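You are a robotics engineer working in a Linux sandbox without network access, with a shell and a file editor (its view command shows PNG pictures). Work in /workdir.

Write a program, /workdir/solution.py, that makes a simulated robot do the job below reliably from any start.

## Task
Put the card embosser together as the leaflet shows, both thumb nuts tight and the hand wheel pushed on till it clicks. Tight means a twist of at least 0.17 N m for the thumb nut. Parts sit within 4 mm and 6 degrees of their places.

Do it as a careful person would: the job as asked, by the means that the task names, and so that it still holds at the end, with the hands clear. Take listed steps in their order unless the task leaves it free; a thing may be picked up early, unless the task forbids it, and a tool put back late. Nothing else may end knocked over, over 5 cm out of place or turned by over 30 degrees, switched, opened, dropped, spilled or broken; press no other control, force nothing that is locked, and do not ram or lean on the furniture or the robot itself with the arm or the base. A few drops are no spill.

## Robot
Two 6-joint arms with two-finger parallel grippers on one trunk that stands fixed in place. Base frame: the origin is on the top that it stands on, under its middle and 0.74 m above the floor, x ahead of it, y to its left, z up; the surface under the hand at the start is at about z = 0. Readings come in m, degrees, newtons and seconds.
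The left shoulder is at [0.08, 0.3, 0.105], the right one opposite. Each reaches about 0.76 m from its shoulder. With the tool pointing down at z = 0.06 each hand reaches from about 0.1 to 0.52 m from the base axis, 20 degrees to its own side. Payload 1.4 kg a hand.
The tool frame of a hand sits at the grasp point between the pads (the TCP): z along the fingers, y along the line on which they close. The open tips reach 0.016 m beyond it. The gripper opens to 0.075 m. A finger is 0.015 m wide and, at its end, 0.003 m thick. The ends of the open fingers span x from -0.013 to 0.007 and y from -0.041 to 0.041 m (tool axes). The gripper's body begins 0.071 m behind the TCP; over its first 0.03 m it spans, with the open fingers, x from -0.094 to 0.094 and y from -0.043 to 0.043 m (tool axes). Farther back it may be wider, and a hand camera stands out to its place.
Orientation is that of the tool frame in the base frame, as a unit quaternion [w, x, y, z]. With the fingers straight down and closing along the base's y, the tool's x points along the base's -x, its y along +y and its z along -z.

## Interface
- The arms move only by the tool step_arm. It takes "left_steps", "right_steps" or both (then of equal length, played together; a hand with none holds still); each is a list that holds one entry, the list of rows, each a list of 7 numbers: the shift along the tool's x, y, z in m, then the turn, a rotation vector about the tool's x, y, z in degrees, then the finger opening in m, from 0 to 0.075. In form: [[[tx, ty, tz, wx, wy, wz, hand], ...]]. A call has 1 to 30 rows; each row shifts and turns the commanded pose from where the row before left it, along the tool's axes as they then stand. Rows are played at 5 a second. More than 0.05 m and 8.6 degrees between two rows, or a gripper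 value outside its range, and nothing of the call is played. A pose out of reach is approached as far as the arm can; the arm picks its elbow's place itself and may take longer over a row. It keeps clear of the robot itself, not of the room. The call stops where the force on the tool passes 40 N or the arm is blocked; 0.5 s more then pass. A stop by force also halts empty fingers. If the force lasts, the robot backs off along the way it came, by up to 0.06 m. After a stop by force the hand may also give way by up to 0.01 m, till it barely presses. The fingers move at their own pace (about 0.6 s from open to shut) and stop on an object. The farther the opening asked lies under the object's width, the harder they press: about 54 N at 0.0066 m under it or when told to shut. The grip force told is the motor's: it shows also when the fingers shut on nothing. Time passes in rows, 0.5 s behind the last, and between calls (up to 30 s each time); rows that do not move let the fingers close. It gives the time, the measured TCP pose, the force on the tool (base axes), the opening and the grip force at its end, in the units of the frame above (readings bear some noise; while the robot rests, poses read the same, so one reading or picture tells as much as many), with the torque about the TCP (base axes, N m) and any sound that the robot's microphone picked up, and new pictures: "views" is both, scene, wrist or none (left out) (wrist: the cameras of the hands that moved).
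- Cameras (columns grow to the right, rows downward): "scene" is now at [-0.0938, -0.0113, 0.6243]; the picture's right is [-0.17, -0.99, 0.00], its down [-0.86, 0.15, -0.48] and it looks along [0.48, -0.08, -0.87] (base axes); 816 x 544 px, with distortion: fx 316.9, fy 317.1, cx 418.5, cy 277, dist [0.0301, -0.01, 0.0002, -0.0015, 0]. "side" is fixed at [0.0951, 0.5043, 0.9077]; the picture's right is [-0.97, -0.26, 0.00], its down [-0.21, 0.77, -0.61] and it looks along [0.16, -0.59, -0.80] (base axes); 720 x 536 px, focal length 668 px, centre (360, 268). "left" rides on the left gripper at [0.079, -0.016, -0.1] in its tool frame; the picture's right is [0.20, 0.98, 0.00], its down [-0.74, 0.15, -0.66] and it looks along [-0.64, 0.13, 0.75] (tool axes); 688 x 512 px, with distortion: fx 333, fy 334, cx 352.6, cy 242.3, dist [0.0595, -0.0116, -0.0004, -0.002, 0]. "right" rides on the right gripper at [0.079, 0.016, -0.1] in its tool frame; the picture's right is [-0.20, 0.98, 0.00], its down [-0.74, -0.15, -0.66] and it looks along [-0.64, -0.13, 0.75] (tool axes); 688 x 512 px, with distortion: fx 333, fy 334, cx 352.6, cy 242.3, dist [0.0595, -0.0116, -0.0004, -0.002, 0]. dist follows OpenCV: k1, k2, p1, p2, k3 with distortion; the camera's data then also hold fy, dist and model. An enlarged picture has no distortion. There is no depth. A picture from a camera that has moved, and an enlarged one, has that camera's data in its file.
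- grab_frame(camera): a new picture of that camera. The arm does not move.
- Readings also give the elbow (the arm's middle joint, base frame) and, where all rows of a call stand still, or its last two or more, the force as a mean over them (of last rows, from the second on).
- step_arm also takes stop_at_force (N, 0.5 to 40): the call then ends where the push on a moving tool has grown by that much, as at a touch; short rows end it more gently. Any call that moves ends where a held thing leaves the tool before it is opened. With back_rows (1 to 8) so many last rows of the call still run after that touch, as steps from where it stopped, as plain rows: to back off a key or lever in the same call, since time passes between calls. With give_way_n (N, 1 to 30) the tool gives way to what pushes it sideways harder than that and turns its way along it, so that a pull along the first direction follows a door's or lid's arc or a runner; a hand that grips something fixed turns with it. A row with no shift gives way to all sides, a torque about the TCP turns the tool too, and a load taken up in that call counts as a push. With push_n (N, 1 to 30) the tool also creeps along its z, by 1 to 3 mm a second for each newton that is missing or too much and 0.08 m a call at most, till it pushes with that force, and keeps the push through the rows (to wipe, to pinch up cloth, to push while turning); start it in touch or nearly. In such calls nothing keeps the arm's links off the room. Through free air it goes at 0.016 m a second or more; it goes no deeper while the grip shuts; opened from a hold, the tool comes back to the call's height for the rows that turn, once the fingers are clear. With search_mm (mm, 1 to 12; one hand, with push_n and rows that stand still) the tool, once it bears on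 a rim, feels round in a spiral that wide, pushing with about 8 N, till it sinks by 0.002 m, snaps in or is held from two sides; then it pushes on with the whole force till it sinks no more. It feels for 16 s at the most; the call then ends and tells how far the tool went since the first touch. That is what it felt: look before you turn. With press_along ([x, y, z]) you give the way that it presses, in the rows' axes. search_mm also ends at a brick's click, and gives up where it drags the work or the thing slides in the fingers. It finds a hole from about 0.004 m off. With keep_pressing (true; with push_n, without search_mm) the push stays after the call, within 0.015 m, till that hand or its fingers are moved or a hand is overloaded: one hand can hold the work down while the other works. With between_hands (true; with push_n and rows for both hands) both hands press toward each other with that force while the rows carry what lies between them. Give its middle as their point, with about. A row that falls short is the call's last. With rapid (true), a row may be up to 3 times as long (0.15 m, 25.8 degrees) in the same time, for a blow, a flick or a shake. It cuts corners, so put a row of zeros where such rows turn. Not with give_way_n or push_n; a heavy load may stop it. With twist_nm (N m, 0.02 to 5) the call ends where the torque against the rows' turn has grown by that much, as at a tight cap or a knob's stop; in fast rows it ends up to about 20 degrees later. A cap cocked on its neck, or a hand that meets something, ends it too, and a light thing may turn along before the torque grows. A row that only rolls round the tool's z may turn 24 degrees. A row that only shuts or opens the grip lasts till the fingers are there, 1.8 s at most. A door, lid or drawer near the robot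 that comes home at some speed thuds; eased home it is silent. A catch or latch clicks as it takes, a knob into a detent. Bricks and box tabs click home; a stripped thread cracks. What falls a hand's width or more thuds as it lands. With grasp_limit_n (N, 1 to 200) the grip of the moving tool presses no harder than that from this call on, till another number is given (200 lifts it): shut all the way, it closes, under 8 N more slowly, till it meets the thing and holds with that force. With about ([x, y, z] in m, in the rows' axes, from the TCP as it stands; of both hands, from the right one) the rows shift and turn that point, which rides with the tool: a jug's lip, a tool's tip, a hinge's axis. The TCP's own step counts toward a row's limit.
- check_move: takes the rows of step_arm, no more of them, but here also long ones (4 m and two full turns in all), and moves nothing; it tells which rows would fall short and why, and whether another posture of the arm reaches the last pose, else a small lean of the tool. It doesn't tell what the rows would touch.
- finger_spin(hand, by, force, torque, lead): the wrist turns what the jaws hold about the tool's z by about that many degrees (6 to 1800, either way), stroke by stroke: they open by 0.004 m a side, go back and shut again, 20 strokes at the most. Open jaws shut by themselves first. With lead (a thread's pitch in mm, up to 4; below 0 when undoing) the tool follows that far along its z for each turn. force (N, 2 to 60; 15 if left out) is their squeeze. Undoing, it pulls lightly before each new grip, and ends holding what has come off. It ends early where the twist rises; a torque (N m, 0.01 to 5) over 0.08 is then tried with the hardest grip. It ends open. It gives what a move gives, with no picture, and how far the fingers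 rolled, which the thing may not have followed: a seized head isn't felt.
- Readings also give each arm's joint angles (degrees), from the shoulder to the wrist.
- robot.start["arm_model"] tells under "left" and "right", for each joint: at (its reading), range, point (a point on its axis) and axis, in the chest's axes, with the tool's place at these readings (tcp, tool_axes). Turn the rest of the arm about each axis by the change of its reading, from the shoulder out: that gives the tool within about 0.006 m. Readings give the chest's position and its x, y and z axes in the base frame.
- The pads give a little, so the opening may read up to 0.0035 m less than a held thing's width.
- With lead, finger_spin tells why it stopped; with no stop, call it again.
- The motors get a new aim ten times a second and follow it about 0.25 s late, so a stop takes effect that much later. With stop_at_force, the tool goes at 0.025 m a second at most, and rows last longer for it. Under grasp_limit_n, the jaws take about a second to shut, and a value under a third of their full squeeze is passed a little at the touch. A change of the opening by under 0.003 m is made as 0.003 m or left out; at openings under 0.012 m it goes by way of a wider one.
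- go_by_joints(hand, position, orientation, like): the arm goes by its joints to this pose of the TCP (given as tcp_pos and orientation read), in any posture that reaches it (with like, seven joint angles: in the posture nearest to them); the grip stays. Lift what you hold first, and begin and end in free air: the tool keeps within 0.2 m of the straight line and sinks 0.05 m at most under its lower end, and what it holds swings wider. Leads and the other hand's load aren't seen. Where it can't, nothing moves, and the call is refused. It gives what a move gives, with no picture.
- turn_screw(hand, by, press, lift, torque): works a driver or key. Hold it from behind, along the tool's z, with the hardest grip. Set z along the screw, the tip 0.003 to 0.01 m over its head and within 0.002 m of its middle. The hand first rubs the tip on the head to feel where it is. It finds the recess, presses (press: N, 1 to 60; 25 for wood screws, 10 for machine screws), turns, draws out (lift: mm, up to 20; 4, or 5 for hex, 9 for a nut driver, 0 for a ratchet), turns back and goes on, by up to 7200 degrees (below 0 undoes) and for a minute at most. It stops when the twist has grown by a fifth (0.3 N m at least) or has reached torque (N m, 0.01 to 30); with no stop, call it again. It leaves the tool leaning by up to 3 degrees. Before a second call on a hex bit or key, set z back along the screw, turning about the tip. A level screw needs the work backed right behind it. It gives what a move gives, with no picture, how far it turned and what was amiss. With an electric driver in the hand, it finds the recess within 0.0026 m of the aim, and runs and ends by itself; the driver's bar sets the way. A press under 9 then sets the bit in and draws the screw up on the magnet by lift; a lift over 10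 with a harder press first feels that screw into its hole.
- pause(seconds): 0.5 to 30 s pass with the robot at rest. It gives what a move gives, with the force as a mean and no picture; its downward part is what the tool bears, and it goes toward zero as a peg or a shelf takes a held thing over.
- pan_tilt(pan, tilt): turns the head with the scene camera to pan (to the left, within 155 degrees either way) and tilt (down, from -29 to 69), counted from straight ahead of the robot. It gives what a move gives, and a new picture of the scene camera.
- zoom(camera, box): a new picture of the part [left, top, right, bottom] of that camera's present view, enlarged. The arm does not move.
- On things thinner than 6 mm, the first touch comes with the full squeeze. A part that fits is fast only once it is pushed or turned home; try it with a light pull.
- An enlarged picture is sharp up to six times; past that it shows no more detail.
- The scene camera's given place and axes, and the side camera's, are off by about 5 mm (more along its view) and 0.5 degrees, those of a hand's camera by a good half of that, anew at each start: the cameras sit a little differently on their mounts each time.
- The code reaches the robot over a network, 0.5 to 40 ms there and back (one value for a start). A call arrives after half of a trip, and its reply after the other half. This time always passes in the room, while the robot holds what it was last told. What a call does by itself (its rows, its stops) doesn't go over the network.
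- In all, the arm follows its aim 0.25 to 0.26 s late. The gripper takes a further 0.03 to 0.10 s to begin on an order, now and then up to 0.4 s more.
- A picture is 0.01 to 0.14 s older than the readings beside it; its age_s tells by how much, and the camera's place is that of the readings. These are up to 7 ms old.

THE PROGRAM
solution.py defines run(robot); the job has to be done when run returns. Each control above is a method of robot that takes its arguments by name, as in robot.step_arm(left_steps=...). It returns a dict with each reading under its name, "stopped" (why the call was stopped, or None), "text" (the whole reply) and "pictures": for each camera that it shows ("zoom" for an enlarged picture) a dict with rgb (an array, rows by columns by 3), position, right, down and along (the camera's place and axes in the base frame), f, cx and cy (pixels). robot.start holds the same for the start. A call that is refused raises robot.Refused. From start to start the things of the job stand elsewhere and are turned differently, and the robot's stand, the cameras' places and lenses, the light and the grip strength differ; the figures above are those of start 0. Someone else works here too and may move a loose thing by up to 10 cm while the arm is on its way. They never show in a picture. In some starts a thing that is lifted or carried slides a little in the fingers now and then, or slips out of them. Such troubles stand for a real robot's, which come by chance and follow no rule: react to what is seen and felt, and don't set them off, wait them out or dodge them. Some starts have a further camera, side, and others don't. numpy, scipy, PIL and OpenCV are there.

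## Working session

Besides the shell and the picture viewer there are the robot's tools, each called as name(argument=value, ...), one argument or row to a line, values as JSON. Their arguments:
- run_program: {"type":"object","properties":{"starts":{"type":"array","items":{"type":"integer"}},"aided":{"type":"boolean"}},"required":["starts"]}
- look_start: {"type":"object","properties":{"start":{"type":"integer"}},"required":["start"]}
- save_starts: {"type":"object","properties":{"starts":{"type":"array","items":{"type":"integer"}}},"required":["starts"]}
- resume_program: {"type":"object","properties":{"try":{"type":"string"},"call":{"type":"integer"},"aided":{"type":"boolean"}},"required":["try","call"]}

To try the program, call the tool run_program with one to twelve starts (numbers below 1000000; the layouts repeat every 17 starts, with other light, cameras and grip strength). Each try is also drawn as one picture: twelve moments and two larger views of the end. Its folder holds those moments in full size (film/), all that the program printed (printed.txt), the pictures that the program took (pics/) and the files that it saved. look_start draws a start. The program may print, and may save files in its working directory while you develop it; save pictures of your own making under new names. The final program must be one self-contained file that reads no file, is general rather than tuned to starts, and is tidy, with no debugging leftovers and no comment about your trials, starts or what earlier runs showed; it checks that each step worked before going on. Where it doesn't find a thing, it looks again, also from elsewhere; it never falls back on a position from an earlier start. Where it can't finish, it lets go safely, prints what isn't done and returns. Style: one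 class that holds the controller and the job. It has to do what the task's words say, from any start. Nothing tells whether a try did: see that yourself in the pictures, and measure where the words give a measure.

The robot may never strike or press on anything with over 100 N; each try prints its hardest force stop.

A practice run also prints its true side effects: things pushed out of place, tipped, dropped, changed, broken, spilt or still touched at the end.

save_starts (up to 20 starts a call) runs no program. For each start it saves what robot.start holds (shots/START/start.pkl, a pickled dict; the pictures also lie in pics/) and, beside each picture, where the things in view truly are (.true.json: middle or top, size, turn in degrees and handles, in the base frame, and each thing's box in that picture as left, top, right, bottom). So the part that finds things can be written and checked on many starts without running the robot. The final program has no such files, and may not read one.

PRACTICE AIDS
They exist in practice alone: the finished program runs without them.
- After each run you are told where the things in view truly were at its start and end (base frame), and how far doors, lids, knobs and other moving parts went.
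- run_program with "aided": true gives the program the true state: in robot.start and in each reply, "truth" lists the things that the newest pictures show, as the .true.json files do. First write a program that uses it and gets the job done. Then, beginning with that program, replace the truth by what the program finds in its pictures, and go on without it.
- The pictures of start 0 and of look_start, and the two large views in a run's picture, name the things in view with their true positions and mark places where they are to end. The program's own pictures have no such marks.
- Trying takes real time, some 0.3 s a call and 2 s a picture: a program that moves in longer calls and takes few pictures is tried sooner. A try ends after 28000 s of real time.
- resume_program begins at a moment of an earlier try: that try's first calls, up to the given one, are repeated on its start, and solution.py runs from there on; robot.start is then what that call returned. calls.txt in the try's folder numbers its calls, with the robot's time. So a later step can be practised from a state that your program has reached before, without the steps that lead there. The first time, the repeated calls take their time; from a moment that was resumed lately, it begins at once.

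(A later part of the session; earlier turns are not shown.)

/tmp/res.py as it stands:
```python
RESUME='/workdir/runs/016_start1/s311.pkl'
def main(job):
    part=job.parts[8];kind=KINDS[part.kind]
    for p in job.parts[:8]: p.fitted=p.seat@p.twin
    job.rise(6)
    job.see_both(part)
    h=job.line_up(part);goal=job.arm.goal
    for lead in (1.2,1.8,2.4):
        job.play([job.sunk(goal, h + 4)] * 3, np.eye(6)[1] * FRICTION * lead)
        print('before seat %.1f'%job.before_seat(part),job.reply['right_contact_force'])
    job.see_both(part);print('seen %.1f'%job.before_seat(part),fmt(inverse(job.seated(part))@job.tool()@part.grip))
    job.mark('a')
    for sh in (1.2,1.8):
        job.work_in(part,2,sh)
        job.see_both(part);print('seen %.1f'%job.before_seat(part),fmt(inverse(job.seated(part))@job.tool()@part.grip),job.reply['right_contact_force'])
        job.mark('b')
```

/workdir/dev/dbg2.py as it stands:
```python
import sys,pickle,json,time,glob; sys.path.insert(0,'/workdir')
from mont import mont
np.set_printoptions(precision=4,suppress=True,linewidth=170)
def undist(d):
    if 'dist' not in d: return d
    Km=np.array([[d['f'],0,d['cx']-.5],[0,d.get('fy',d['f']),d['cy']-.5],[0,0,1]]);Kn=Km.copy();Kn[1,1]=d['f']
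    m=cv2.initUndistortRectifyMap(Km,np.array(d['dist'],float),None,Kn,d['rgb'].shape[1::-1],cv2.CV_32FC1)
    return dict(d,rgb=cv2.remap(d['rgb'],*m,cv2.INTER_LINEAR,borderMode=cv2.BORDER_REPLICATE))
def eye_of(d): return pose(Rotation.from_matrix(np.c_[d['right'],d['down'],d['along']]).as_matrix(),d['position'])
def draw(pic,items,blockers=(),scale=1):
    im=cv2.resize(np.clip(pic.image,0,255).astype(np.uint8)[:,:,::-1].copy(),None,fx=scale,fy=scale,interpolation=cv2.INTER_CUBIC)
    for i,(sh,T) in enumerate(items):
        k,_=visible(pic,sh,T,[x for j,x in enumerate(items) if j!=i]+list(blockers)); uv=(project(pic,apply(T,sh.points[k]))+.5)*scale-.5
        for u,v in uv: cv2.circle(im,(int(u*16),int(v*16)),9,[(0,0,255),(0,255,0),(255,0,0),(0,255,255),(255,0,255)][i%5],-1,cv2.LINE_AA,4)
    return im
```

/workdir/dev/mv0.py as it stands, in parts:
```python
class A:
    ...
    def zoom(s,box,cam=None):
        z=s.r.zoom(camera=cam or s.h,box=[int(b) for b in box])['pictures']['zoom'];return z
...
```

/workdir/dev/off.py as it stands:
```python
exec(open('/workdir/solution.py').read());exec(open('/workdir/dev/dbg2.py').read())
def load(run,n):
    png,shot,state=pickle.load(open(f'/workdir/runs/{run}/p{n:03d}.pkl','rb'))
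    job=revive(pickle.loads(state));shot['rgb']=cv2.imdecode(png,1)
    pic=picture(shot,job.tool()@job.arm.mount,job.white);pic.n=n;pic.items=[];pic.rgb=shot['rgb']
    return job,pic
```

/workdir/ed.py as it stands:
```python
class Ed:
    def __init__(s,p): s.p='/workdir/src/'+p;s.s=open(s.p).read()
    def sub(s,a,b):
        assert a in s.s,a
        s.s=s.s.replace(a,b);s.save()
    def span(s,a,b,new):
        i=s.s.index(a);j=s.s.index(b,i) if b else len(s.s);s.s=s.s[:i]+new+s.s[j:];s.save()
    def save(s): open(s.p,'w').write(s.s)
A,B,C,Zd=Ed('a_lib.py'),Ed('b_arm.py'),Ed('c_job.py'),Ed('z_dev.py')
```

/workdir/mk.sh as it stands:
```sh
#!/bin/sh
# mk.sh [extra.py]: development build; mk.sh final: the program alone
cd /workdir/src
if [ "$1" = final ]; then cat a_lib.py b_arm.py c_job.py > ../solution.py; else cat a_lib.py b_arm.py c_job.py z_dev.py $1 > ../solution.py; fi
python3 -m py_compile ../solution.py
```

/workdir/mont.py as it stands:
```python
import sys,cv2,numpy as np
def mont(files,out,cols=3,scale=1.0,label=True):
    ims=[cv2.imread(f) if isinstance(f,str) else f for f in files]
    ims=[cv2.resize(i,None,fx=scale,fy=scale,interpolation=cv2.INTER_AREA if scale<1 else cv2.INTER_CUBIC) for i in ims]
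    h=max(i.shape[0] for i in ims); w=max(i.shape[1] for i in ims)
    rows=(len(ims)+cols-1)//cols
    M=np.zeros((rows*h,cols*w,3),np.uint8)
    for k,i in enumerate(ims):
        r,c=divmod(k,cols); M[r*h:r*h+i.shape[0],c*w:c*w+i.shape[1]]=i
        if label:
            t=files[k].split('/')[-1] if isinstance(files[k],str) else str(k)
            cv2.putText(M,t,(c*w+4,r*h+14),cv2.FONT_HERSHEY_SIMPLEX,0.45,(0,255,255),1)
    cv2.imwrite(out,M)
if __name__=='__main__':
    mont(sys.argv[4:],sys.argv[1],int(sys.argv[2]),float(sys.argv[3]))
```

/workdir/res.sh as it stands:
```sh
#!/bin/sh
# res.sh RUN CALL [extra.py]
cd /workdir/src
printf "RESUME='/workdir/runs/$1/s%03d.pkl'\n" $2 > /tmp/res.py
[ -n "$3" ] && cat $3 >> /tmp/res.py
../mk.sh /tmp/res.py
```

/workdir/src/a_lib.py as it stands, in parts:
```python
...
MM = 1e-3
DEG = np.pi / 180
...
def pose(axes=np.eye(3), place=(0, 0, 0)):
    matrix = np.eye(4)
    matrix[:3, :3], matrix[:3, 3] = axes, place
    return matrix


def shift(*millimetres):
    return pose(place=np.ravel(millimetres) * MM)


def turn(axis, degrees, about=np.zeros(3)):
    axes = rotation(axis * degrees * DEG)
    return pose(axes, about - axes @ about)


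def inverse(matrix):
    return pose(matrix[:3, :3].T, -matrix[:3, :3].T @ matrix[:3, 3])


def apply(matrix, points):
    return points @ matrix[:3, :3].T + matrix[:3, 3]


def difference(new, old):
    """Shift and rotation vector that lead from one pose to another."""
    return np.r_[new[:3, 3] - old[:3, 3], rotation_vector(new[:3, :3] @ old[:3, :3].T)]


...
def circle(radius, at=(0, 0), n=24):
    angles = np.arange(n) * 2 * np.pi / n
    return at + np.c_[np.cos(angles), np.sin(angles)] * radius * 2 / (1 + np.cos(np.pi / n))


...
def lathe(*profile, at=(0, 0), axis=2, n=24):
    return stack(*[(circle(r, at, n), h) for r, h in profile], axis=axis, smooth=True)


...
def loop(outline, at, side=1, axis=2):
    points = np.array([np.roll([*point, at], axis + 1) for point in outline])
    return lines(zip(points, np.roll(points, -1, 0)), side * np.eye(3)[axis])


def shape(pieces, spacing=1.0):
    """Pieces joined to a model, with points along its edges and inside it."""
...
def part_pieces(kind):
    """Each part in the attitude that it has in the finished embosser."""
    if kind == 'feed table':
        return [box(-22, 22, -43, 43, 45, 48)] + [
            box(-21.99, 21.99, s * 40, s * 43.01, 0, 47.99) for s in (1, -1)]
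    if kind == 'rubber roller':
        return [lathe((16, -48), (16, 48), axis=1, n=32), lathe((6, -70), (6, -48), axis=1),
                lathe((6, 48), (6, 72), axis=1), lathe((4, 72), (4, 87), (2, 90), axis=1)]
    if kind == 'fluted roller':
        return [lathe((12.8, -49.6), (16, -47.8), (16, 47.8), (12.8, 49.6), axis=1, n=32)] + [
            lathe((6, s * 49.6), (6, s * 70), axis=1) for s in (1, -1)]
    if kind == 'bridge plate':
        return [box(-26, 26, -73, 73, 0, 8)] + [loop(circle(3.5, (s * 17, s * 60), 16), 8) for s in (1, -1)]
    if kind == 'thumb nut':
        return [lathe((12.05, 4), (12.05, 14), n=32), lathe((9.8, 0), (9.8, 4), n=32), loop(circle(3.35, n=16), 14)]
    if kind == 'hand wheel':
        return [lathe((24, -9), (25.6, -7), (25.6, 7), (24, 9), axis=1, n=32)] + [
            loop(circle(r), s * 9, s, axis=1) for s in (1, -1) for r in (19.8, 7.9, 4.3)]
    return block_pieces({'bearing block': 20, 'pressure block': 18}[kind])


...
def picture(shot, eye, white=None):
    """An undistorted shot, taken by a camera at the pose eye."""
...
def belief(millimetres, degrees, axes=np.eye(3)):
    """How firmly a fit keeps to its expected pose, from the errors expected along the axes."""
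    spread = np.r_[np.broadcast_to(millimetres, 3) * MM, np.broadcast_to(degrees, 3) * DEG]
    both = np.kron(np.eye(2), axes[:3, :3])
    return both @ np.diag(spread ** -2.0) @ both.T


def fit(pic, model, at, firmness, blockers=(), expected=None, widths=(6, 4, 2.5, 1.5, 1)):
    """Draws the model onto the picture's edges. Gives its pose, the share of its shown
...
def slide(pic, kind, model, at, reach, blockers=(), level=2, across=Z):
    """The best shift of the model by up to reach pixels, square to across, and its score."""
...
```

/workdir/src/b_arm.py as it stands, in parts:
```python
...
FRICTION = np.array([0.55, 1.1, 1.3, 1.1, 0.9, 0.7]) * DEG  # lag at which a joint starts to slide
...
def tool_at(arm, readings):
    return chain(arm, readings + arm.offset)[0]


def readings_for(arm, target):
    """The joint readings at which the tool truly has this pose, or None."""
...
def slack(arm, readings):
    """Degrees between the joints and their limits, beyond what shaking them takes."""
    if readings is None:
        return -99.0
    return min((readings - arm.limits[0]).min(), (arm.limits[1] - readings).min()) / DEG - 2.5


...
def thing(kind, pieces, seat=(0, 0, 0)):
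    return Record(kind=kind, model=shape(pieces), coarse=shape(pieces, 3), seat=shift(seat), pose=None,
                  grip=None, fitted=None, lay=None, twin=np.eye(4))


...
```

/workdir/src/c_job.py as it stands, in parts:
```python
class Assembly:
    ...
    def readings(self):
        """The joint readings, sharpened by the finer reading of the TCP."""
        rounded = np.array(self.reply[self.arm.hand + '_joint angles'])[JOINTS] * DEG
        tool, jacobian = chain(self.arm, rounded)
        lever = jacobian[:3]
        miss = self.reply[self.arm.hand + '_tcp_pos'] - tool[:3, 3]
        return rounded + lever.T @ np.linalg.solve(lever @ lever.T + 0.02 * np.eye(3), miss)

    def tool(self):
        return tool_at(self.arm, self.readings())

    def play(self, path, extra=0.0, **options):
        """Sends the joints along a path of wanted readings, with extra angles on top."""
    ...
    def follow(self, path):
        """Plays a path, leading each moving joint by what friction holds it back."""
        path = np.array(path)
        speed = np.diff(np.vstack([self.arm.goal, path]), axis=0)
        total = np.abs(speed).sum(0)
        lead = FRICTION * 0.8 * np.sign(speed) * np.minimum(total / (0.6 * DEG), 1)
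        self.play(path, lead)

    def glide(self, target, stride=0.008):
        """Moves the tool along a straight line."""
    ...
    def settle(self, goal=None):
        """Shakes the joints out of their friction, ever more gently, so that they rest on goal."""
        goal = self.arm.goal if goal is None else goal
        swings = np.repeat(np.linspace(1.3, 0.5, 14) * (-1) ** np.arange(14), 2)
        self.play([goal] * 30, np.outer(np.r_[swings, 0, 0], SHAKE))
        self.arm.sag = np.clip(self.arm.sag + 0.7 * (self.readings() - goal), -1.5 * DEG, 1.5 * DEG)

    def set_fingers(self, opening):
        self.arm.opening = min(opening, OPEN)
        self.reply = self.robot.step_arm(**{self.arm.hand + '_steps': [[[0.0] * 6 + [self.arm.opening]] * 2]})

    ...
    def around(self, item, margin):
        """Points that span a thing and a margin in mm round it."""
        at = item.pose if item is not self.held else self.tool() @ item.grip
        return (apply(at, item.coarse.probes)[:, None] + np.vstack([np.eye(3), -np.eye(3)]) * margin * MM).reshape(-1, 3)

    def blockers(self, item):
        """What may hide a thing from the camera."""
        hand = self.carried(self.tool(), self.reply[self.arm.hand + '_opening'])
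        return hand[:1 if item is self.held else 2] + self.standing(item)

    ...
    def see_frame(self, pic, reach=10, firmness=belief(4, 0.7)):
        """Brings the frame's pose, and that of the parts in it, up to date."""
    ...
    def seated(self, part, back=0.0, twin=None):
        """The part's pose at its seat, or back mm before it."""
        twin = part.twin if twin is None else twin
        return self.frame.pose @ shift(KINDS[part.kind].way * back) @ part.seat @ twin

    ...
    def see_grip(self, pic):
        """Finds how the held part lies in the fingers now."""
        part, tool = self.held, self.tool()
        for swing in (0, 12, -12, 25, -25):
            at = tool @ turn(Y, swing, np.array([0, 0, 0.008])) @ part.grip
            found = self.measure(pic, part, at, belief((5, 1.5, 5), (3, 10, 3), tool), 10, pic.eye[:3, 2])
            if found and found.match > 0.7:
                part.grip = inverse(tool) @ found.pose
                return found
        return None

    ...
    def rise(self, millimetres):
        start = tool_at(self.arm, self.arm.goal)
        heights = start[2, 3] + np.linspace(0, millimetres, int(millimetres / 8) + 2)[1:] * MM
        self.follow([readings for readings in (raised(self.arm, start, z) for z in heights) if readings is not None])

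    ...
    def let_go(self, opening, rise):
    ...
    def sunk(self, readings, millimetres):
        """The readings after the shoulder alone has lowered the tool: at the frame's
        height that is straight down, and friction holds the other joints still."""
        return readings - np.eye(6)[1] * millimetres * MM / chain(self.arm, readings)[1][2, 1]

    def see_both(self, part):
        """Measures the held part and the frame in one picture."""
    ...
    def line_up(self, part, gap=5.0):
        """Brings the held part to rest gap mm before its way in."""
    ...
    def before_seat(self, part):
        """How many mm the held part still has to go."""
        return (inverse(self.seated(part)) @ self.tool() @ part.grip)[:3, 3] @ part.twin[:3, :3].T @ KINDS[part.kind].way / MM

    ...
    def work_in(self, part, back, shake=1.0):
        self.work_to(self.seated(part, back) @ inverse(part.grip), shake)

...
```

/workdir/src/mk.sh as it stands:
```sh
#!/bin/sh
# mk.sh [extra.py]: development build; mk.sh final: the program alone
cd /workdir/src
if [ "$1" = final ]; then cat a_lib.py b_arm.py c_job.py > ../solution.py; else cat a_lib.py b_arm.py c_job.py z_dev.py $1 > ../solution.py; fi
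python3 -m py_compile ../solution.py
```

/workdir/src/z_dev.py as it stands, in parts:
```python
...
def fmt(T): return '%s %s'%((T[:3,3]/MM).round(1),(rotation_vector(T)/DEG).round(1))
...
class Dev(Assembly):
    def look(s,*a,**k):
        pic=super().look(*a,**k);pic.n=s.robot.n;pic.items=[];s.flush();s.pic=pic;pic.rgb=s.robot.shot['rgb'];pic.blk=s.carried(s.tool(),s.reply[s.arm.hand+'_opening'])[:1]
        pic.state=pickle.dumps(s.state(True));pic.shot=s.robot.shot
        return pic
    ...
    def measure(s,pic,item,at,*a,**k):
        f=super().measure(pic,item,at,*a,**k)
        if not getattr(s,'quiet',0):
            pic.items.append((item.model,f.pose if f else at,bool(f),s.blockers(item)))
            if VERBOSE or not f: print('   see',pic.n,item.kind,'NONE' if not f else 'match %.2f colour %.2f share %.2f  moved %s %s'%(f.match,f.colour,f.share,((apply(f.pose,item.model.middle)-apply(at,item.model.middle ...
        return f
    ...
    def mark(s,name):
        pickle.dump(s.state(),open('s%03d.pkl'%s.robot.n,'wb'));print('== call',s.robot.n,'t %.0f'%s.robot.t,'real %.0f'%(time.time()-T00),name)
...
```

View /workdir/runs/017_start1/o324.jpg

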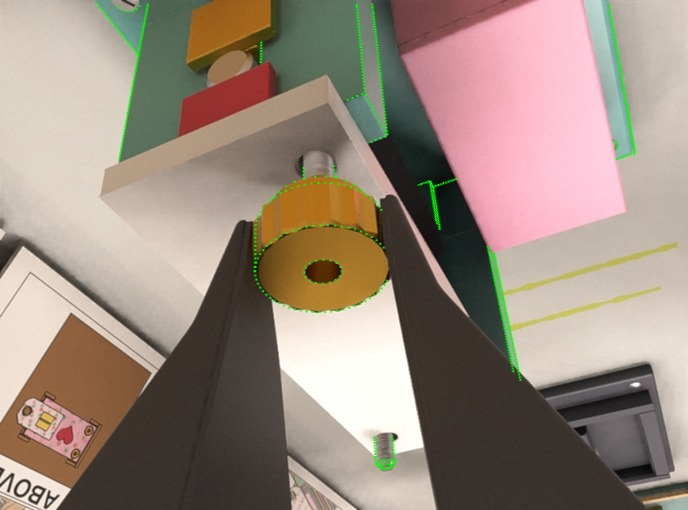

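```bash
cd /workdir && cat >> src/z_dev.py <<'EOF'
def peek(job,point,name,cam='scene',half=60):
    r=job.robot.r;job.robot.n+=2
    d=r.grab_frame(camera=cam)['pictures'][cam]
    loc=np.array([d['right'],d['down'],d['along']])@(point-d['position']);u,v=loc[:2]/loc[2]*d['f']+(d['cx'],d['cy'])
    z=r.zoom(camera=cam,box=[int(u-half),int(v-half*.7),int(u+half),int(v+half*.7)])['pictures']['zoom']
    cv2.imwrite(name+'.jpg',z['rgb'][:,:,::-1]);pickle.dump(z,open(name+'.pkl','wb'))
EOF
cat > dev/x2.py <<'EOF'
def main(job):
    part=job.parts[8]
    p=job.seated(part,8)[:3,3]
    peek(job,p,'k0',half=40)
    try: peek(job,p,'k1','side',half=50)
    except Exception as e: print(e)
EOF
./res.sh 017_start1 324 /workdir/dev/x2.py
```

```text
(no output)
```

resume_program(
  try="017_start1",
  call=324,
)

```text
start 1: the program ran to its end; ended at 706 s after 4 calls; force stops 0; side effects: emboss nut is still touched; picture: runs/018_start1/film.png
truly, at the start (base frame, m): rubber roller middle [0.406, -0.261, 0.022], turned -179.0 degrees; fluted roller middle [0.469, -0.27, 0.022], turned -179.0 degrees; bearing block middle [0.281, -0.28, 0.016], turned -89.0 degrees; pressure block middle [0.234, -0.281, 0.015], turned -89.0 degrees; bearing block middle [0.281, -0.325, 0.016], turned -89.0 degrees; pressure block middle [0.234, -0.326, 0.015], turned -89.0 degrees; bridge plate middle [0.338, -0.227, 0.018], turned -89.0 degrees; feed table middle [0.247, -0.199, 0.03], turned -89.0 degrees; thumb nut middle [0.284, -0.371, 0.013], turned -89.0 degrees; thumb nut middle [0.234, -0.372, 0.013], turned -89.0 degrees; hand wheel middle [0.34, -0.355, 0.032], turned 1.0 degrees; parts board middle [0.356, -0.267, 0.007], turned -89.0 degrees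; tie ribbon middle [0.364, 0.105, 0.001]; leaflet middle [0.634, -0.27, 0.133], turned -90.0 degrees; leaflet middle [0.634, 0.16, 0.133], turned -90.0 degrees; leaflet middle [0.634, 0.59, 0.133], turned -90.0 degrees
truly, at the end (base frame, m): rubber roller middle [0.38, -0.056, 0.046], turned 180.0 degrees; fluted roller middle [0.38, -0.064, 0.078], turned 180.0 degrees; bearing block middle [0.38, -0.005, 0.062], turned -90.0 degrees; pressure block middle [0.38, -0.125, 0.093], turned -90.0 degrees; bearing block middle [0.38, -0.125, 0.062], turned -90.0 degrees; pressure block middle [0.38, -0.005, 0.093], turned -89.0 degrees; bridge plate middle [0.38, -0.065, 0.106], turned -89.0 degrees; feed table middle [0.326, -0.065, 0.038], turned -90.0 degrees; thumb nut middle [0.364, -0.123, 0.128], turned -12.0 degrees; thumb nut middle [0.234, -0.372, 0.013], turned -89.0 degrees; hand wheel middle [0.34, -0.355, 0.032], turned 1.0 degrees; parts board middle [0.356, -0.267, 0.007], turned -89.0 degrees; tie ribbon middle [0.364, 0.105, 0.001]; leaflet middle [0.634, 0.16, 0.133], turned -90.0 degrees; leaflet middle [0.634, -0.27, 0.133], turned -90.0 degrees; leaflet middle [0.634, 0.59, 0.133], turned -90.0 degrees
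== call 328 t 0 real 2 end
```

```bash
cd /workdir/runs/018_start1; python3 ../../mont.py /workdir/v/a.jpg 2 1 k*.jpg
```

```text
(no output)
```

View /workdir/v/a.jpg

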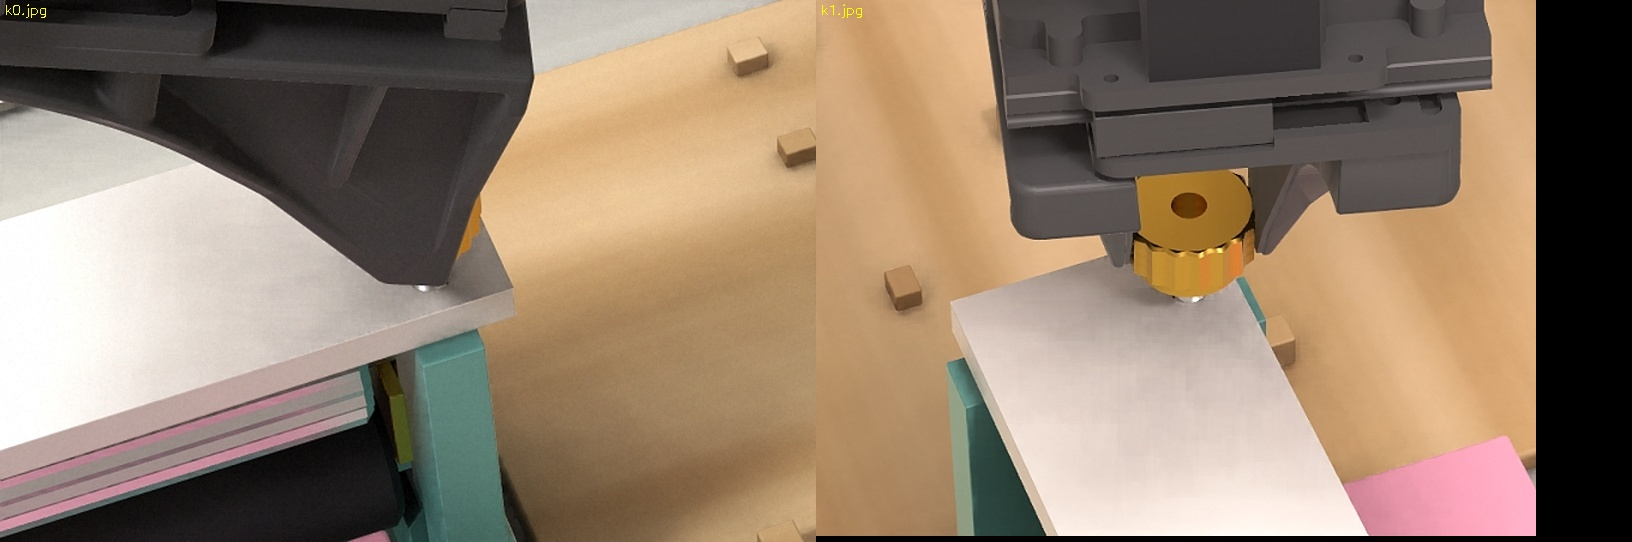

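```bash
cd /workdir && cat > dev/x2.py <<'EOF'
def rep(job,part,tag):
    job.see_both(part);print(tag,'seen %.1f'%job.before_seat(part),fmt(inverse(job.seated(part))@job.tool()@part.grip),job.reply['right_contact_force'],job.reply['right_moment'],'lag',(job.readings()-job.arm.goal)/DEG)
def main(job):
    part=job.parts[8]
    tw=part.twin
    for k in (1,2):
        path=[readings_for(job.arm,job.seated(part,7,turn(Z,-a)@part.twin)@inverse(part.grip)) for a in np.linspace(0,45,12)[1:]]
        print([round(slack(job.arm,p)) for p in path])
        job.follow(path);part.twin=turn(Z,-45)@part.twin
        rep(job,part,'turned')
    job.mark('turned')
    job.let_go(0.036,0.1);job.settle()
    for yaw in (0,45,90):
        job.glide(job.seated(part,25,turn(Z,yaw)@part.twin)@inverse(part.grip)@turn(Y,-6))
        pic=job.look(job.around(part,50));job.see_frame(pic)
        f=job.measure(pic,part,job.seated(part,11),belief(4,3),6)
        print(yaw,f and fmt(inverse(job.frame.pose@part.seat)@f.pose))
EOF
./res.sh 017_start1 324 /workdir/dev/x2.py
```

```text
(no output)
```

resume_program(
  try="017_start1",
  call=324,
)

```text
start 1: the program ran to its end; ended at 728 s after 14 calls; force stops 0; side effects: none; picture: runs/019_start1/film.png
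truly, at the start (base frame, m): rubber roller middle [0.406, -0.261, 0.022], turned -179.0 degrees; fluted roller middle [0.469, -0.27, 0.022], turned -179.0 degrees; bearing block middle [0.281, -0.28, 0.016], turned -89.0 degrees; pressure block middle [0.234, -0.281, 0.015], turned -89.0 degrees; bearing block middle [0.281, -0.325, 0.016], turned -89.0 degrees; pressure block middle [0.234, -0.326, 0.015], turned -89.0 degrees; bridge plate middle [0.338, -0.227, 0.018], turned -89.0 degrees; feed table middle [0.247, -0.199, 0.03], turned -89.0 degrees; thumb nut middle [0.284, -0.371, 0.013], turned -89.0 degrees; thumb nut middle [0.234, -0.372, 0.013], turned -89.0 degrees; hand wheel middle [0.34, -0.355, 0.032], turned 1.0 degrees; parts board middle [0.356, -0.267, 0.007], turned -89.0 degrees; tie ribbon middle [0.364, 0.105, 0.001]; leaflet middle [0.634, -0.27, 0.133], turned -90.0 degrees; leaflet middle [0.634, 0.16, 0.133], turned -90.0 degrees; leaflet middle [0.634, 0.59, 0.133], turned -90.0 degrees
truly, at the end (base frame, m): rubber roller middle [0.38, -0.056, 0.046], turned 180.0 degrees; fluted roller middle [0.38, -0.064, 0.078], turned -180.0 degrees; bearing block middle [0.38, -0.005, 0.062], turned -90.0 degrees; pressure block middle [0.38, -0.125, 0.093], turned -90.0 degrees; bearing block middle [0.38, -0.125, 0.062], turned -90.0 degrees; pressure block middle [0.38, -0.005, 0.093], turned -89.0 degrees; bridge plate middle [0.38, -0.065, 0.106], turned -89.0 degrees; feed table middle [0.326, -0.065, 0.038], turned -90.0 degrees; thumb nut middle [0.38, -0.123, 0.122], turned -44.0 degrees; thumb nut middle [0.234, -0.372, 0.013], turned -89.0 degrees; hand wheel middle [0.34, -0.355, 0.032], turned 1.0 degrees; parts board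 middle [0.356, -0.267, 0.007], turned -89.0 degrees; tie ribbon middle [0.364, 0.105, 0.001]; leaflet middle [0.634, 0.16, 0.133], turned -90.0 degrees; leaflet middle [0.634, -0.27, 0.133], turned -90.0 degrees; leaflet middle [0.634, 0.59, 0.133], turned -90.0 degrees
[14, 14, 15, 16, 16, 16, 17, 17, 17, 18, 18]
turned seen 12.7 [ 3.1  1.7 12.7] [ 0.4 -1.7  1.7] [2.1, 1.4, 3.3] [-0.01, 0.05, 0.07] lag [ 0.01 -0.57 -0.67  0.05 -0.22 -1.03]
[17, 17, 17, 17, 16, 16, 16, 15, 15, 14, 14]
turned seen 11.4 [ 1.1  1.5 11.4] [-0.2  0.6  1.3] [-3.9, -1.5, -2.0] [0.03, -0.02, 0.03] lag [ 0.05 -0.26 -0.75  0.32 -0.27 -1.04]
== call 328 t 712 real 4 turned
   see 334 thumb nut NONE
0 None
   see 336 thumb nut NONE
45 None
   see 338 thumb nut NONE
90 None
== call 338 t 728 real 11 end
```

```bash
cd /workdir/dev && cat > t26.py <<'EOF'
exec(open('off.py').read())
z=pickle.load(open('../runs/018_start1/k1.pkl','rb'));pic=picture(z,eye_of(z))
print('side f',pic.f)
# side view: scale of the disc
at=shift(364,-123,121)
for rt in (11.8,12,12.2,12.4):
    top=shape([loop(circle(rt,n=48)[:],14),loop(circle(3.35,n=16),14)],.5)
    g=slide(pic,None,top,at,60,(),2,pic.eye[:3,2])
    f=fit(pic,top,g.pose,belief((50,50,.01),.05,pic.eye));print(rt,f.match)
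job,pic=load('017_start1',324);part=job.parts[8]
for p in job.parts[:8]: p.fitted=p.seat@p.twin
F=job.frame.pose.copy()
ims=[]
for bel in (belief(4,.7),belief(8,3)):
    job.frame.pose=F;f=job.see_frame(pic,10,bel);print('frame',f.match,fmt(inverse(F)@f.pose))
    for rt in (11.8,12,12.2,12.4):
        top=shape([loop(circle(rt,n=48),14),loop(circle(3.35*rt/12.05,n=16),14)],.5)
        at=job.seated(part,12,np.eye(4));g=fit(pic,top,at,belief(5,1),job.blockers(part)[:1])
        print(rt,'%.2f'%g.match,fmt(inverse(job.seated(part,0,np.eye(4)))@g.pose),(inverse(job.tool())@g.pose)[:3,3]/MM)
    br=job.parts[7];b=fit(pic,br.model,br.pose,belief(3,2),job.blockers(br));print('bridge',b.match,fmt(inverse(job.seated(br))@b.pose))
cv2.imwrite('../v/a.jpg',draw(pic,[(job.frame.model,job.frame.pose),(br.model,job.seated(br)),(part.model,g.pose)],job.blockers(part)[:1]+[(p.coarse,p.pose) for p in job.parts[:7]],2.2))
EOF
python3 t26.py
```

```text
side f 5301.5
11.8 0.7215909090909091
12 0.6761363636363636
12.2 0.6988636363636364
12.4 0.6647727272727273
frame 0.929718875502008 [ 0.1 -0.1  0. ] [ 0. -0. -0.]
11.8 0.98 [ 0.6  1.9 11.7] [ 0.8 -0.7 -0. ] [ 2.0588  0.0916 20.9603]
12 0.99 [ 1.1  3.1 10.7] [ 0.7 -0.5  0. ] [ 1.0756 -0.1046 22.2917]
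12.2 0.99 [ 0.7  1.7 11.6] [0.  0.1 0. ] [ 2.2365 -0.0196 21.0095]
12.4 0.99 [ 1.3  2.9 10.6] [-0.1  0.1  0. ] [ 1.2328 -0.2768 22.3461]
bridge 0.9562982005141388 [-0.5 -0.6  1.2] [ 0.1 -0.   0.7]
frame 0.9318637274549099 [ 0.1 -0.1  0. ] [ 0. -0. -0.]
11.8 0.98 [ 0.6  1.9 11.7] [ 0.8 -0.7 -0. ] [ 2.0554  0.0908 20.9635]
12 0.99 [ 1.2  3.2 10.5] [ 0.7 -0.6 -0. ] [ 0.947  -0.136  22.4423]
12.2 0.99 [ 0.7  1.7 11.6] [0.  0.1 0. ] [ 2.2357 -0.02   21.0089]
12.4 0.99 [ 1.3  2.9 10.6] [-0.1  0.1  0. ] [ 1.2265 -0.2782 22.3527]
bridge 0.9562982005141388 [-0.5 -0.6  1.2] [ 0.1 -0.   0.7]
```

View /workdir/v/a.jpg

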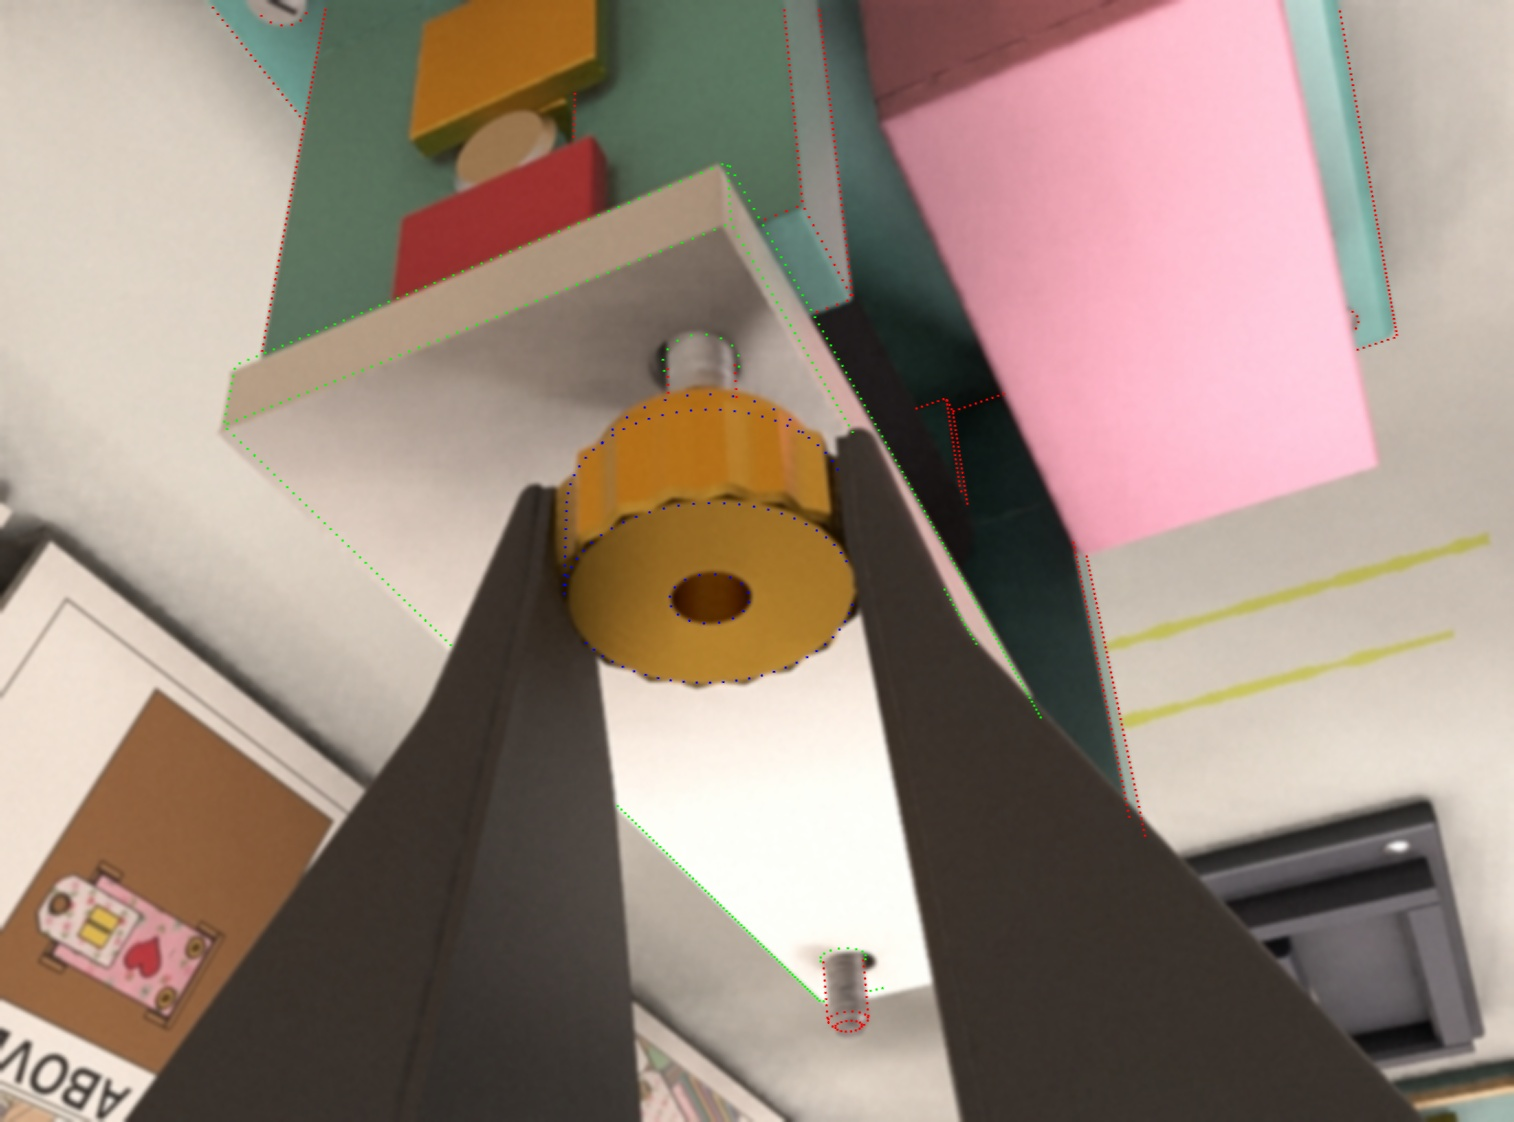

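```bash
cd /workdir && python3 - <<'EOF'
from ed import *
A.sub("[loop(circle(3.5, (s * 17, s * 60), 16), 8)","[loop(circle(4, (s * 17, s * 60), 16), 8)")
A.sub("lathe((12.05, 4), (12.05, 14), n=32)","lathe((12.7, 4), (12.7, 13), n=32), lathe((12, 13), (12, 14), n=32)")
C.sub("""            found = self.measure(pic, part, at, belief((5, 1.5, 5), (3, 10, 3), tool), 10, pic.eye[:3, 2])
""","""            found = self.measure(pic, part, at, firmness, 10, pic.eye[:3, 2])
""")
C.sub("""        for swing in (0, 12, -12, 25, -25):
""","""        firmness = belief((5, 1.5, 5), (3, 10, 3), tool)
        if part.gauged is not None:
            firmness = belief((3, 3, 0.02), 0.2, pic.eye)
        for swing in (0, 12, -12, 25, -25):
""")
B.sub("lay=None,","lay=None, gauged=None,")
EOF
cat > dev/x2.py <<'EOF'
def rep(job,part,tag):
    job.see_both(part);print(tag,'seen %.1f'%job.before_seat(part),fmt(inverse(job.frame.pose@part.seat)@job.tool()@part.grip),job.reply['right_contact_force'],job.reply['right_moment'],'lag',(job.readings()-job.arm.goal)/DEG)
def main(job):
    part=job.parts[8];part.gauged=None
    rep(job,part,'first')
    at=job.tool()@part.grip;way=apply(at,part.model.middle)-(job.tool()@job.arm.mount)[:3,3]
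    part.gauged=part.grip=inverse(job.tool())@pose(place=way/way[2]*(11-job.before_seat(part))*MM)@at
    rep(job,part,'gauged')
    job.rise(6)
    h=job.line_up(part);goal=job.arm.goal
    for lead in (1.2,1.8,2.4):
        job.play([job.sunk(goal, h + 4)] * 3, np.eye(6)[1] * FRICTION * lead)
        print('before seat %.1f'%job.before_seat(part),job.reply['right_contact_force'])
    rep(job,part,'down')
    job.mark('a')
    for sh in (1.2,):
        job.work_in(part,2,sh)
        rep(job,part,'shaken')
        job.mark('b')
    for k in (1,2):
        path=[readings_for(job.arm,job.seated(part,3,turn(Z,-a)@part.twin)@inverse(part.grip)) for a in np.linspace(0,45,12)[1:]]
        job.follow(path);part.twin=turn(Z,-45)@part.twin
        rep(job,part,'turned')
        job.mark('c')
EOF
./res.sh 017_start1 324 /workdir/dev/x2.py
```

```text
(no output)
```

resume_program(
  try="017_start1",
  call=324,
)

```text
start 1: the program ran to its end; ended at 742 s after 20 calls; force stops 0; side effects: emboss nut is still touched; picture: runs/020_start1/film.png
truly, at the start (base frame, m): rubber roller middle [0.406, -0.261, 0.022], turned -179.0 degrees; fluted roller middle [0.469, -0.27, 0.022], turned -179.0 degrees; bearing block middle [0.281, -0.28, 0.016], turned -89.0 degrees; pressure block middle [0.234, -0.281, 0.015], turned -89.0 degrees; bearing block middle [0.281, -0.325, 0.016], turned -89.0 degrees; pressure block middle [0.234, -0.326, 0.015], turned -89.0 degrees; bridge plate middle [0.338, -0.227, 0.018], turned -89.0 degrees; feed table middle [0.247, -0.199, 0.03], turned -89.0 degrees; thumb nut middle [0.284, -0.371, 0.013], turned -89.0 degrees; thumb nut middle [0.234, -0.372, 0.013], turned -89.0 degrees; hand wheel middle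 [0.34, -0.355, 0.032], turned 1.0 degrees; parts board middle [0.356, -0.267, 0.007], turned -89.0 degrees; tie ribbon middle [0.364, 0.105, 0.001]; leaflet middle [0.634, -0.27, 0.133], turned -90.0 degrees; leaflet middle [0.634, 0.16, 0.133], turned -90.0 degrees; leaflet middle [0.634, 0.59, 0.133], turned -90.0 degrees
truly, at the end (base frame, m): rubber roller middle [0.38, -0.056, 0.046], turned 180.0 degrees; fluted roller middle [0.38, -0.064, 0.078], turned 180.0 degrees; bearing block middle [0.38, -0.005, 0.062], turned -90.0 degrees; bearing block middle [0.38, -0.125, 0.062], turned -90.0 degrees; pressure block middle [0.38, -0.005, 0.093], turned -89.0 degrees; bridge plate middle [0.38, -0.065, 0.106], turned -89.0 degrees; feed table middle [0.326, -0.065, 0.038], turned -90.0 degrees; thumb nut middle [0.363, -0.125, 0.123], turned -100.0 degrees; thumb nut middle [0.234, -0.372, 0.013], turned -89.0 degrees; hand wheel middle [0.34, -0.355, 0.032], turned 1.0 degrees; parts board middle [0.356, -0.267, 0.007], turned -89.0 degrees; tie ribbon middle [0.364, 0.105, 0.001]; leaflet middle [0.634, 0.16, 0.133], turned -90.0 degrees; leaflet middle [0.634, -0.27, 0.133], turned -90.0 degrees; leaflet middle [0.634, 0.59, 0.133], turned -90.0 degrees
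first seen 11.4 [ 0.6  2.  11.4] [-0.3 -0.5 74.6] [-0.8, 0.3, 2.3] [0.03, 0.02, 0.01] lag [-0.03 -1.41 -0.56  0.34 -0.14  0.06]
gauged seen 11.0 [ 0.9  2.6 11. ] [-0.3 -0.5 74.6] [-0.8, 0.3, 2.3] [0.03, 0.02, 0.01] lag [-0.03 -1.41 -0.56  0.34 -0.14  0.06]
  line up 330 height 5.6 off [-0.59  0.49 -0.08] joints [ 0.   -0.16 -0.02  0.02 -0.08  0.13] grip [ 1.5 -0.  21.8] [   2.5 -166.4    0.1]
  line up 332 height 3.9 off [ 0.39  0.8  -0.05] joints [ 0.07  0.28 -0.1  -0.08  0.05 -0.01] grip [ 1.5 -0.1 21.8] [   2.5 -166.4    0.1]
  line up 334 height 4.2 off [ 0.36 -0.11 -0.09] joints [ 0.07  0.03  0.15 -0.14  0.12  0.  ] grip [ 1.5 -0.1 21.8] [   2.5 -166.4    0.1]
before seat 5.6 [-3.2, -0.6, -1.7]
before seat 5.4 [-3.0, -0.6, -1.4]
before seat 5.1 [-4.9, -1.5, 2.2]
down seen 6.1 [-0.1  0.7  6.1] [ 0.1  0.9 75.1] [-4.9, -1.5, 2.2] [0.05, -0.25, -0.02] lag [ 0.06  0.43  0.03  0.03 -0.08 -0.  ]
== call 338 t 732 real 14 a
shaken seen 6.0 [0.  0.8 6. ] [ 0.5 -0.9 75. ] [-0.9, -1.0, -1.3] [0.02, 0.02, 0.02] lag [-0.17 -0.61 -0.24  0.07 -0.52  0.06]
== call 340 t 736 real 16 b
turned seen 5.4 [1.  0.8 5.4] [ 0.6 -0.5 31.6] [1.0, 1.1, 0.7] [-0.04, -0.09, 0.06] lag [-0.06 -0.44 -0.18  0.05 -0.48 -1.07]
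== call 342 t 739 real 18 c
turned seen 5.6 [ 0.9 -0.   5.6] [  0.4  -0.5 -14.5] [-2.6, -2.1, -2.9] [0.04, -0.07, 0.07] lag [-0.19 -0.32  0.01 -0.25 -0.28 -0.73]
== call 344 t 742 real 21 c
== call 344 t 742 real 21 end
```

```bash
cd /workdir && cat > dev/x2.py <<'EOF'
def main(job):
    part=job.parts[8];arm=job.arm
    at=lambda yaw,back: readings_for(arm,job.seated(part,back,turn(Z,yaw))@inverse(part.grip))
    back=5.5
    job.reply=job.robot.step_arm(right_steps=[[[0]*6+[0.036]]*2],grasp_limit_n=15);arm.opening=0.036
    for k in range(14):
        job.follow([at(y,back) for y in np.linspace(-15,75,14)[1:]])
        m=difference(tool_at(arm,arm.goal),job.tool())[:3]/MM
        job.set_fingers(0.0);out=[]
        g=(job.reply['right_opening'],job.reply['right_gripper_force'])
        for j in range(3):
            job.follow([at(y,max(back-(75-y)/180,0)-1) for y in np.linspace(75-30*j,45-30*j,7)[1:]])
            out.append('%.1f/%.2f'%((job.readings()-arm.goal)[5]/DEG,job.reply['right_moment'][2]))
        job.set_fingers(0.036);back=max(back-.5,0)
        if k%3==2 or k>9:
            pic=job.look(job.around(part,40));job.see_frame(pic);job.held=None
            f=job.measure(pic,part,job.seated(part,back),belief((.1,.1,3),.1),3);job.held=part
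            out.append(f and fmt(inverse(job.seated(part))@f.pose))
        print(k,m.round(1),g,*out)
        if k==8: job.mark('k8')
EOF
./res.sh 020_start1 344 /workdir/dev/x2.py
```

```text
(no output)
```

resume_program(
  try="020_start1",
  call=344,
)

```text
start 1: the program ran to its end; ended at 908 s after 92 calls; force stops 0; side effects: none; picture: runs/021_start1/film.png
truly, at the start (base frame, m): rubber roller middle [0.406, -0.261, 0.022], turned -179.0 degrees; fluted roller middle [0.469, -0.27, 0.022], turned -179.0 degrees; bearing block middle [0.281, -0.28, 0.016], turned -89.0 degrees; pressure block middle [0.234, -0.281, 0.015], turned -89.0 degrees; bearing block middle [0.281, -0.325, 0.016], turned -89.0 degrees; pressure block middle [0.234, -0.326, 0.015], turned -89.0 degrees; bridge plate middle [0.338, -0.227, 0.018], turned -89.0 degrees; feed table middle [0.247, -0.199, 0.03], turned -89.0 degrees; thumb nut middle [0.284, -0.371, 0.013], turned -89.0 degrees; thumb nut middle [0.234, -0.372, 0.013], turned -89.0 degrees; hand wheel middle [0.34, -0.355, 0.032], turned 1.0 degrees; parts board middle [0.356, -0.267, 0.007], turned -89.0 degrees; tie ribbon middle [0.364, 0.105, 0.001]; leaflet middle [0.634, -0.27, 0.133], turned -90.0 degrees; leaflet middle [0.634, 0.16, 0.133], turned -90.0 degrees; leaflet middle [0.634, 0.59, 0.133], turned -90.0 degrees
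truly, at the end (base frame, m): rubber roller middle [0.38, -0.056, 0.046], turned 180.0 degrees; fluted roller middle [0.38, -0.064, 0.078], turned 180.0 degrees; bearing block middle [0.38, -0.005, 0.062], turned -90.0 degrees; bearing block middle [0.38, -0.125, 0.062], turned -90.0 degrees; pressure block middle [0.38, -0.005, 0.093], turned -89.0 degrees; bridge plate middle [0.38, -0.065, 0.106], turned -89.0 degrees; feed table middle [0.326, -0.065, 0.038], turned -90.0 degrees; thumb nut middle [0.363, -0.125, 0.119], turned 132.0 degrees; thumb nut middle [0.234, -0.372, 0.013], turned -89.0 degrees; hand wheel middle [0.34, -0.355, 0.032], turned 1.0 degrees; parts board middle [0.356, -0.267, 0.007], turned -89.0 degrees; tie ribbon middle [0.364, 0.105, 0.001]; leaflet middle [0.634, 0.16, 0.133], turned -90.0 degrees; leaflet middle [0.634, -0.27, 0.133], turned -90.0 degrees; leaflet middle [0.634, 0.59, 0.133], turned -90.0 degrees
0 [ 0.2  1.2 -3.3] (0.0234, 12.9) -1.4/0.06 -1.2/0.05 -1.4/0.08
1 [-0.1 -0.  -4.8] (0.0242, 12.0) -1.3/0.05 -1.3/0.11 -1.3/0.07
2 [ 0.1 -0.1 -4.5] (0.0237, 11.8) -1.2/0.04 -1.5/0.07 -0.5/0.04 [0.  0.  5.8] [-0.  0. -0.]
3 [ 0.5  0.3 -5.5] (0.0242, 12.0) -1.2/0.00 -1.4/0.06 -1.5/0.05
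4 [ 0.   0.  -6.3] (0.0237, 11.6) -1.0/0.06 -1.5/0.07 -1.2/0.04
5 [-0.6 -0.9 -6.8] (0.0242, 11.9) -0.3/0.06 -1.2/0.08 -1.3/0.04 [-0.  -0.   4.2] [-0.  0. -0.]
6 [-1.  -0.6 -8.3] (0.0237, 12.1) -1.4/0.07 -1.5/0.07 -1.2/0.08
7 [-0.7 -1.1 -8.5] (0.0242, 12.3) -1.2/0.07 -1.2/0.06 -1.2/0.06
8 [-0.8 -1.5 -8.9] (0.0237, 11.8) -0.9/0.07 -1.3/0.04 -1.5/0.05 [-0.  -0.   3.3] [-0. -0.  0.]
== call 402 t 848 real 41 k8
9 [-1.1 -1.8 -9.9] (0.0242, 12.3) -1.1/0.07 -1.1/0.05 -1.2/0.07
10 [ -1.   -2.3 -11.1] (0.0234, 10.5) -1.3/0.07 -1.3/0.05 -1.3/0.07 [-0.   0.   2.9] [-0.  0. -0.]
11 [ -0.7  -2.6 -11. ] (0.0242, 11.6) -1.1/0.07 -1.1/0.07 -0.8/0.06 [-0.  -0.   2.7] [-0.  0. -0.]
12 [ -1.6  -3.5 -12.3] (0.0242, 11.7) 0.0/0.02 -1.4/0.04 -0.9/0.06 [-0.  -0.   2.4] [-0. -0. -0.]
13 [ -2.1  -3.9 -12.4] (0.0242, 12.2) -0.1/0.10 -1.0/0.07 -1.4/0.04 [-0.  -0.1  2.1] [ 0.  0. -0.]
== call 436 t 908 real 69 end
```

```bash
cd /workdir && cat > dev/x2.py <<'EOF'
def main(job):
    part=job.parts[8];arm=job.arm
    at=lambda yaw,back: readings_for(arm,job.seated(part,back,turn(Z,yaw))@inverse(part.grip))
    back=2
    for k in range(12):
        job.follow([at(y,back) for y in np.linspace(-15,75,14)[1:]]);job.settle()
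        m=difference(tool_at(arm,arm.goal),job.tool())[:3]/MM
        job.set_fingers(0.0);out=[]
        g=(job.reply['right_opening'],job.reply['right_gripper_force'])
        for j in range(3):
            job.follow([at(y,back) for y in np.linspace(75-30*j,45-30*j,7)[1:]])
            out.append('%.1f/%.2f'%((job.readings()-arm.goal)[5]/DEG,job.reply['right_moment'][2]))
        job.set_fingers(0.036);back=max(back-.27,0)
        if k%2:
            pic=job.look(job.around(part,40));job.see_frame(pic);job.held=None
            f=job.measure(pic,part,job.seated(part,back),belief((.1,.1,3),.1),3);job.held=part
            out.append(f and '%.2f'%((inverse(job.seated(part))@f.pose)[2,3]/MM))
        print(k,m.round(1),g,*out)
        job.mark('k')
EOF
./res.sh 021_start1 436 /workdir/dev/x2.py
```

```text
(no output)
```

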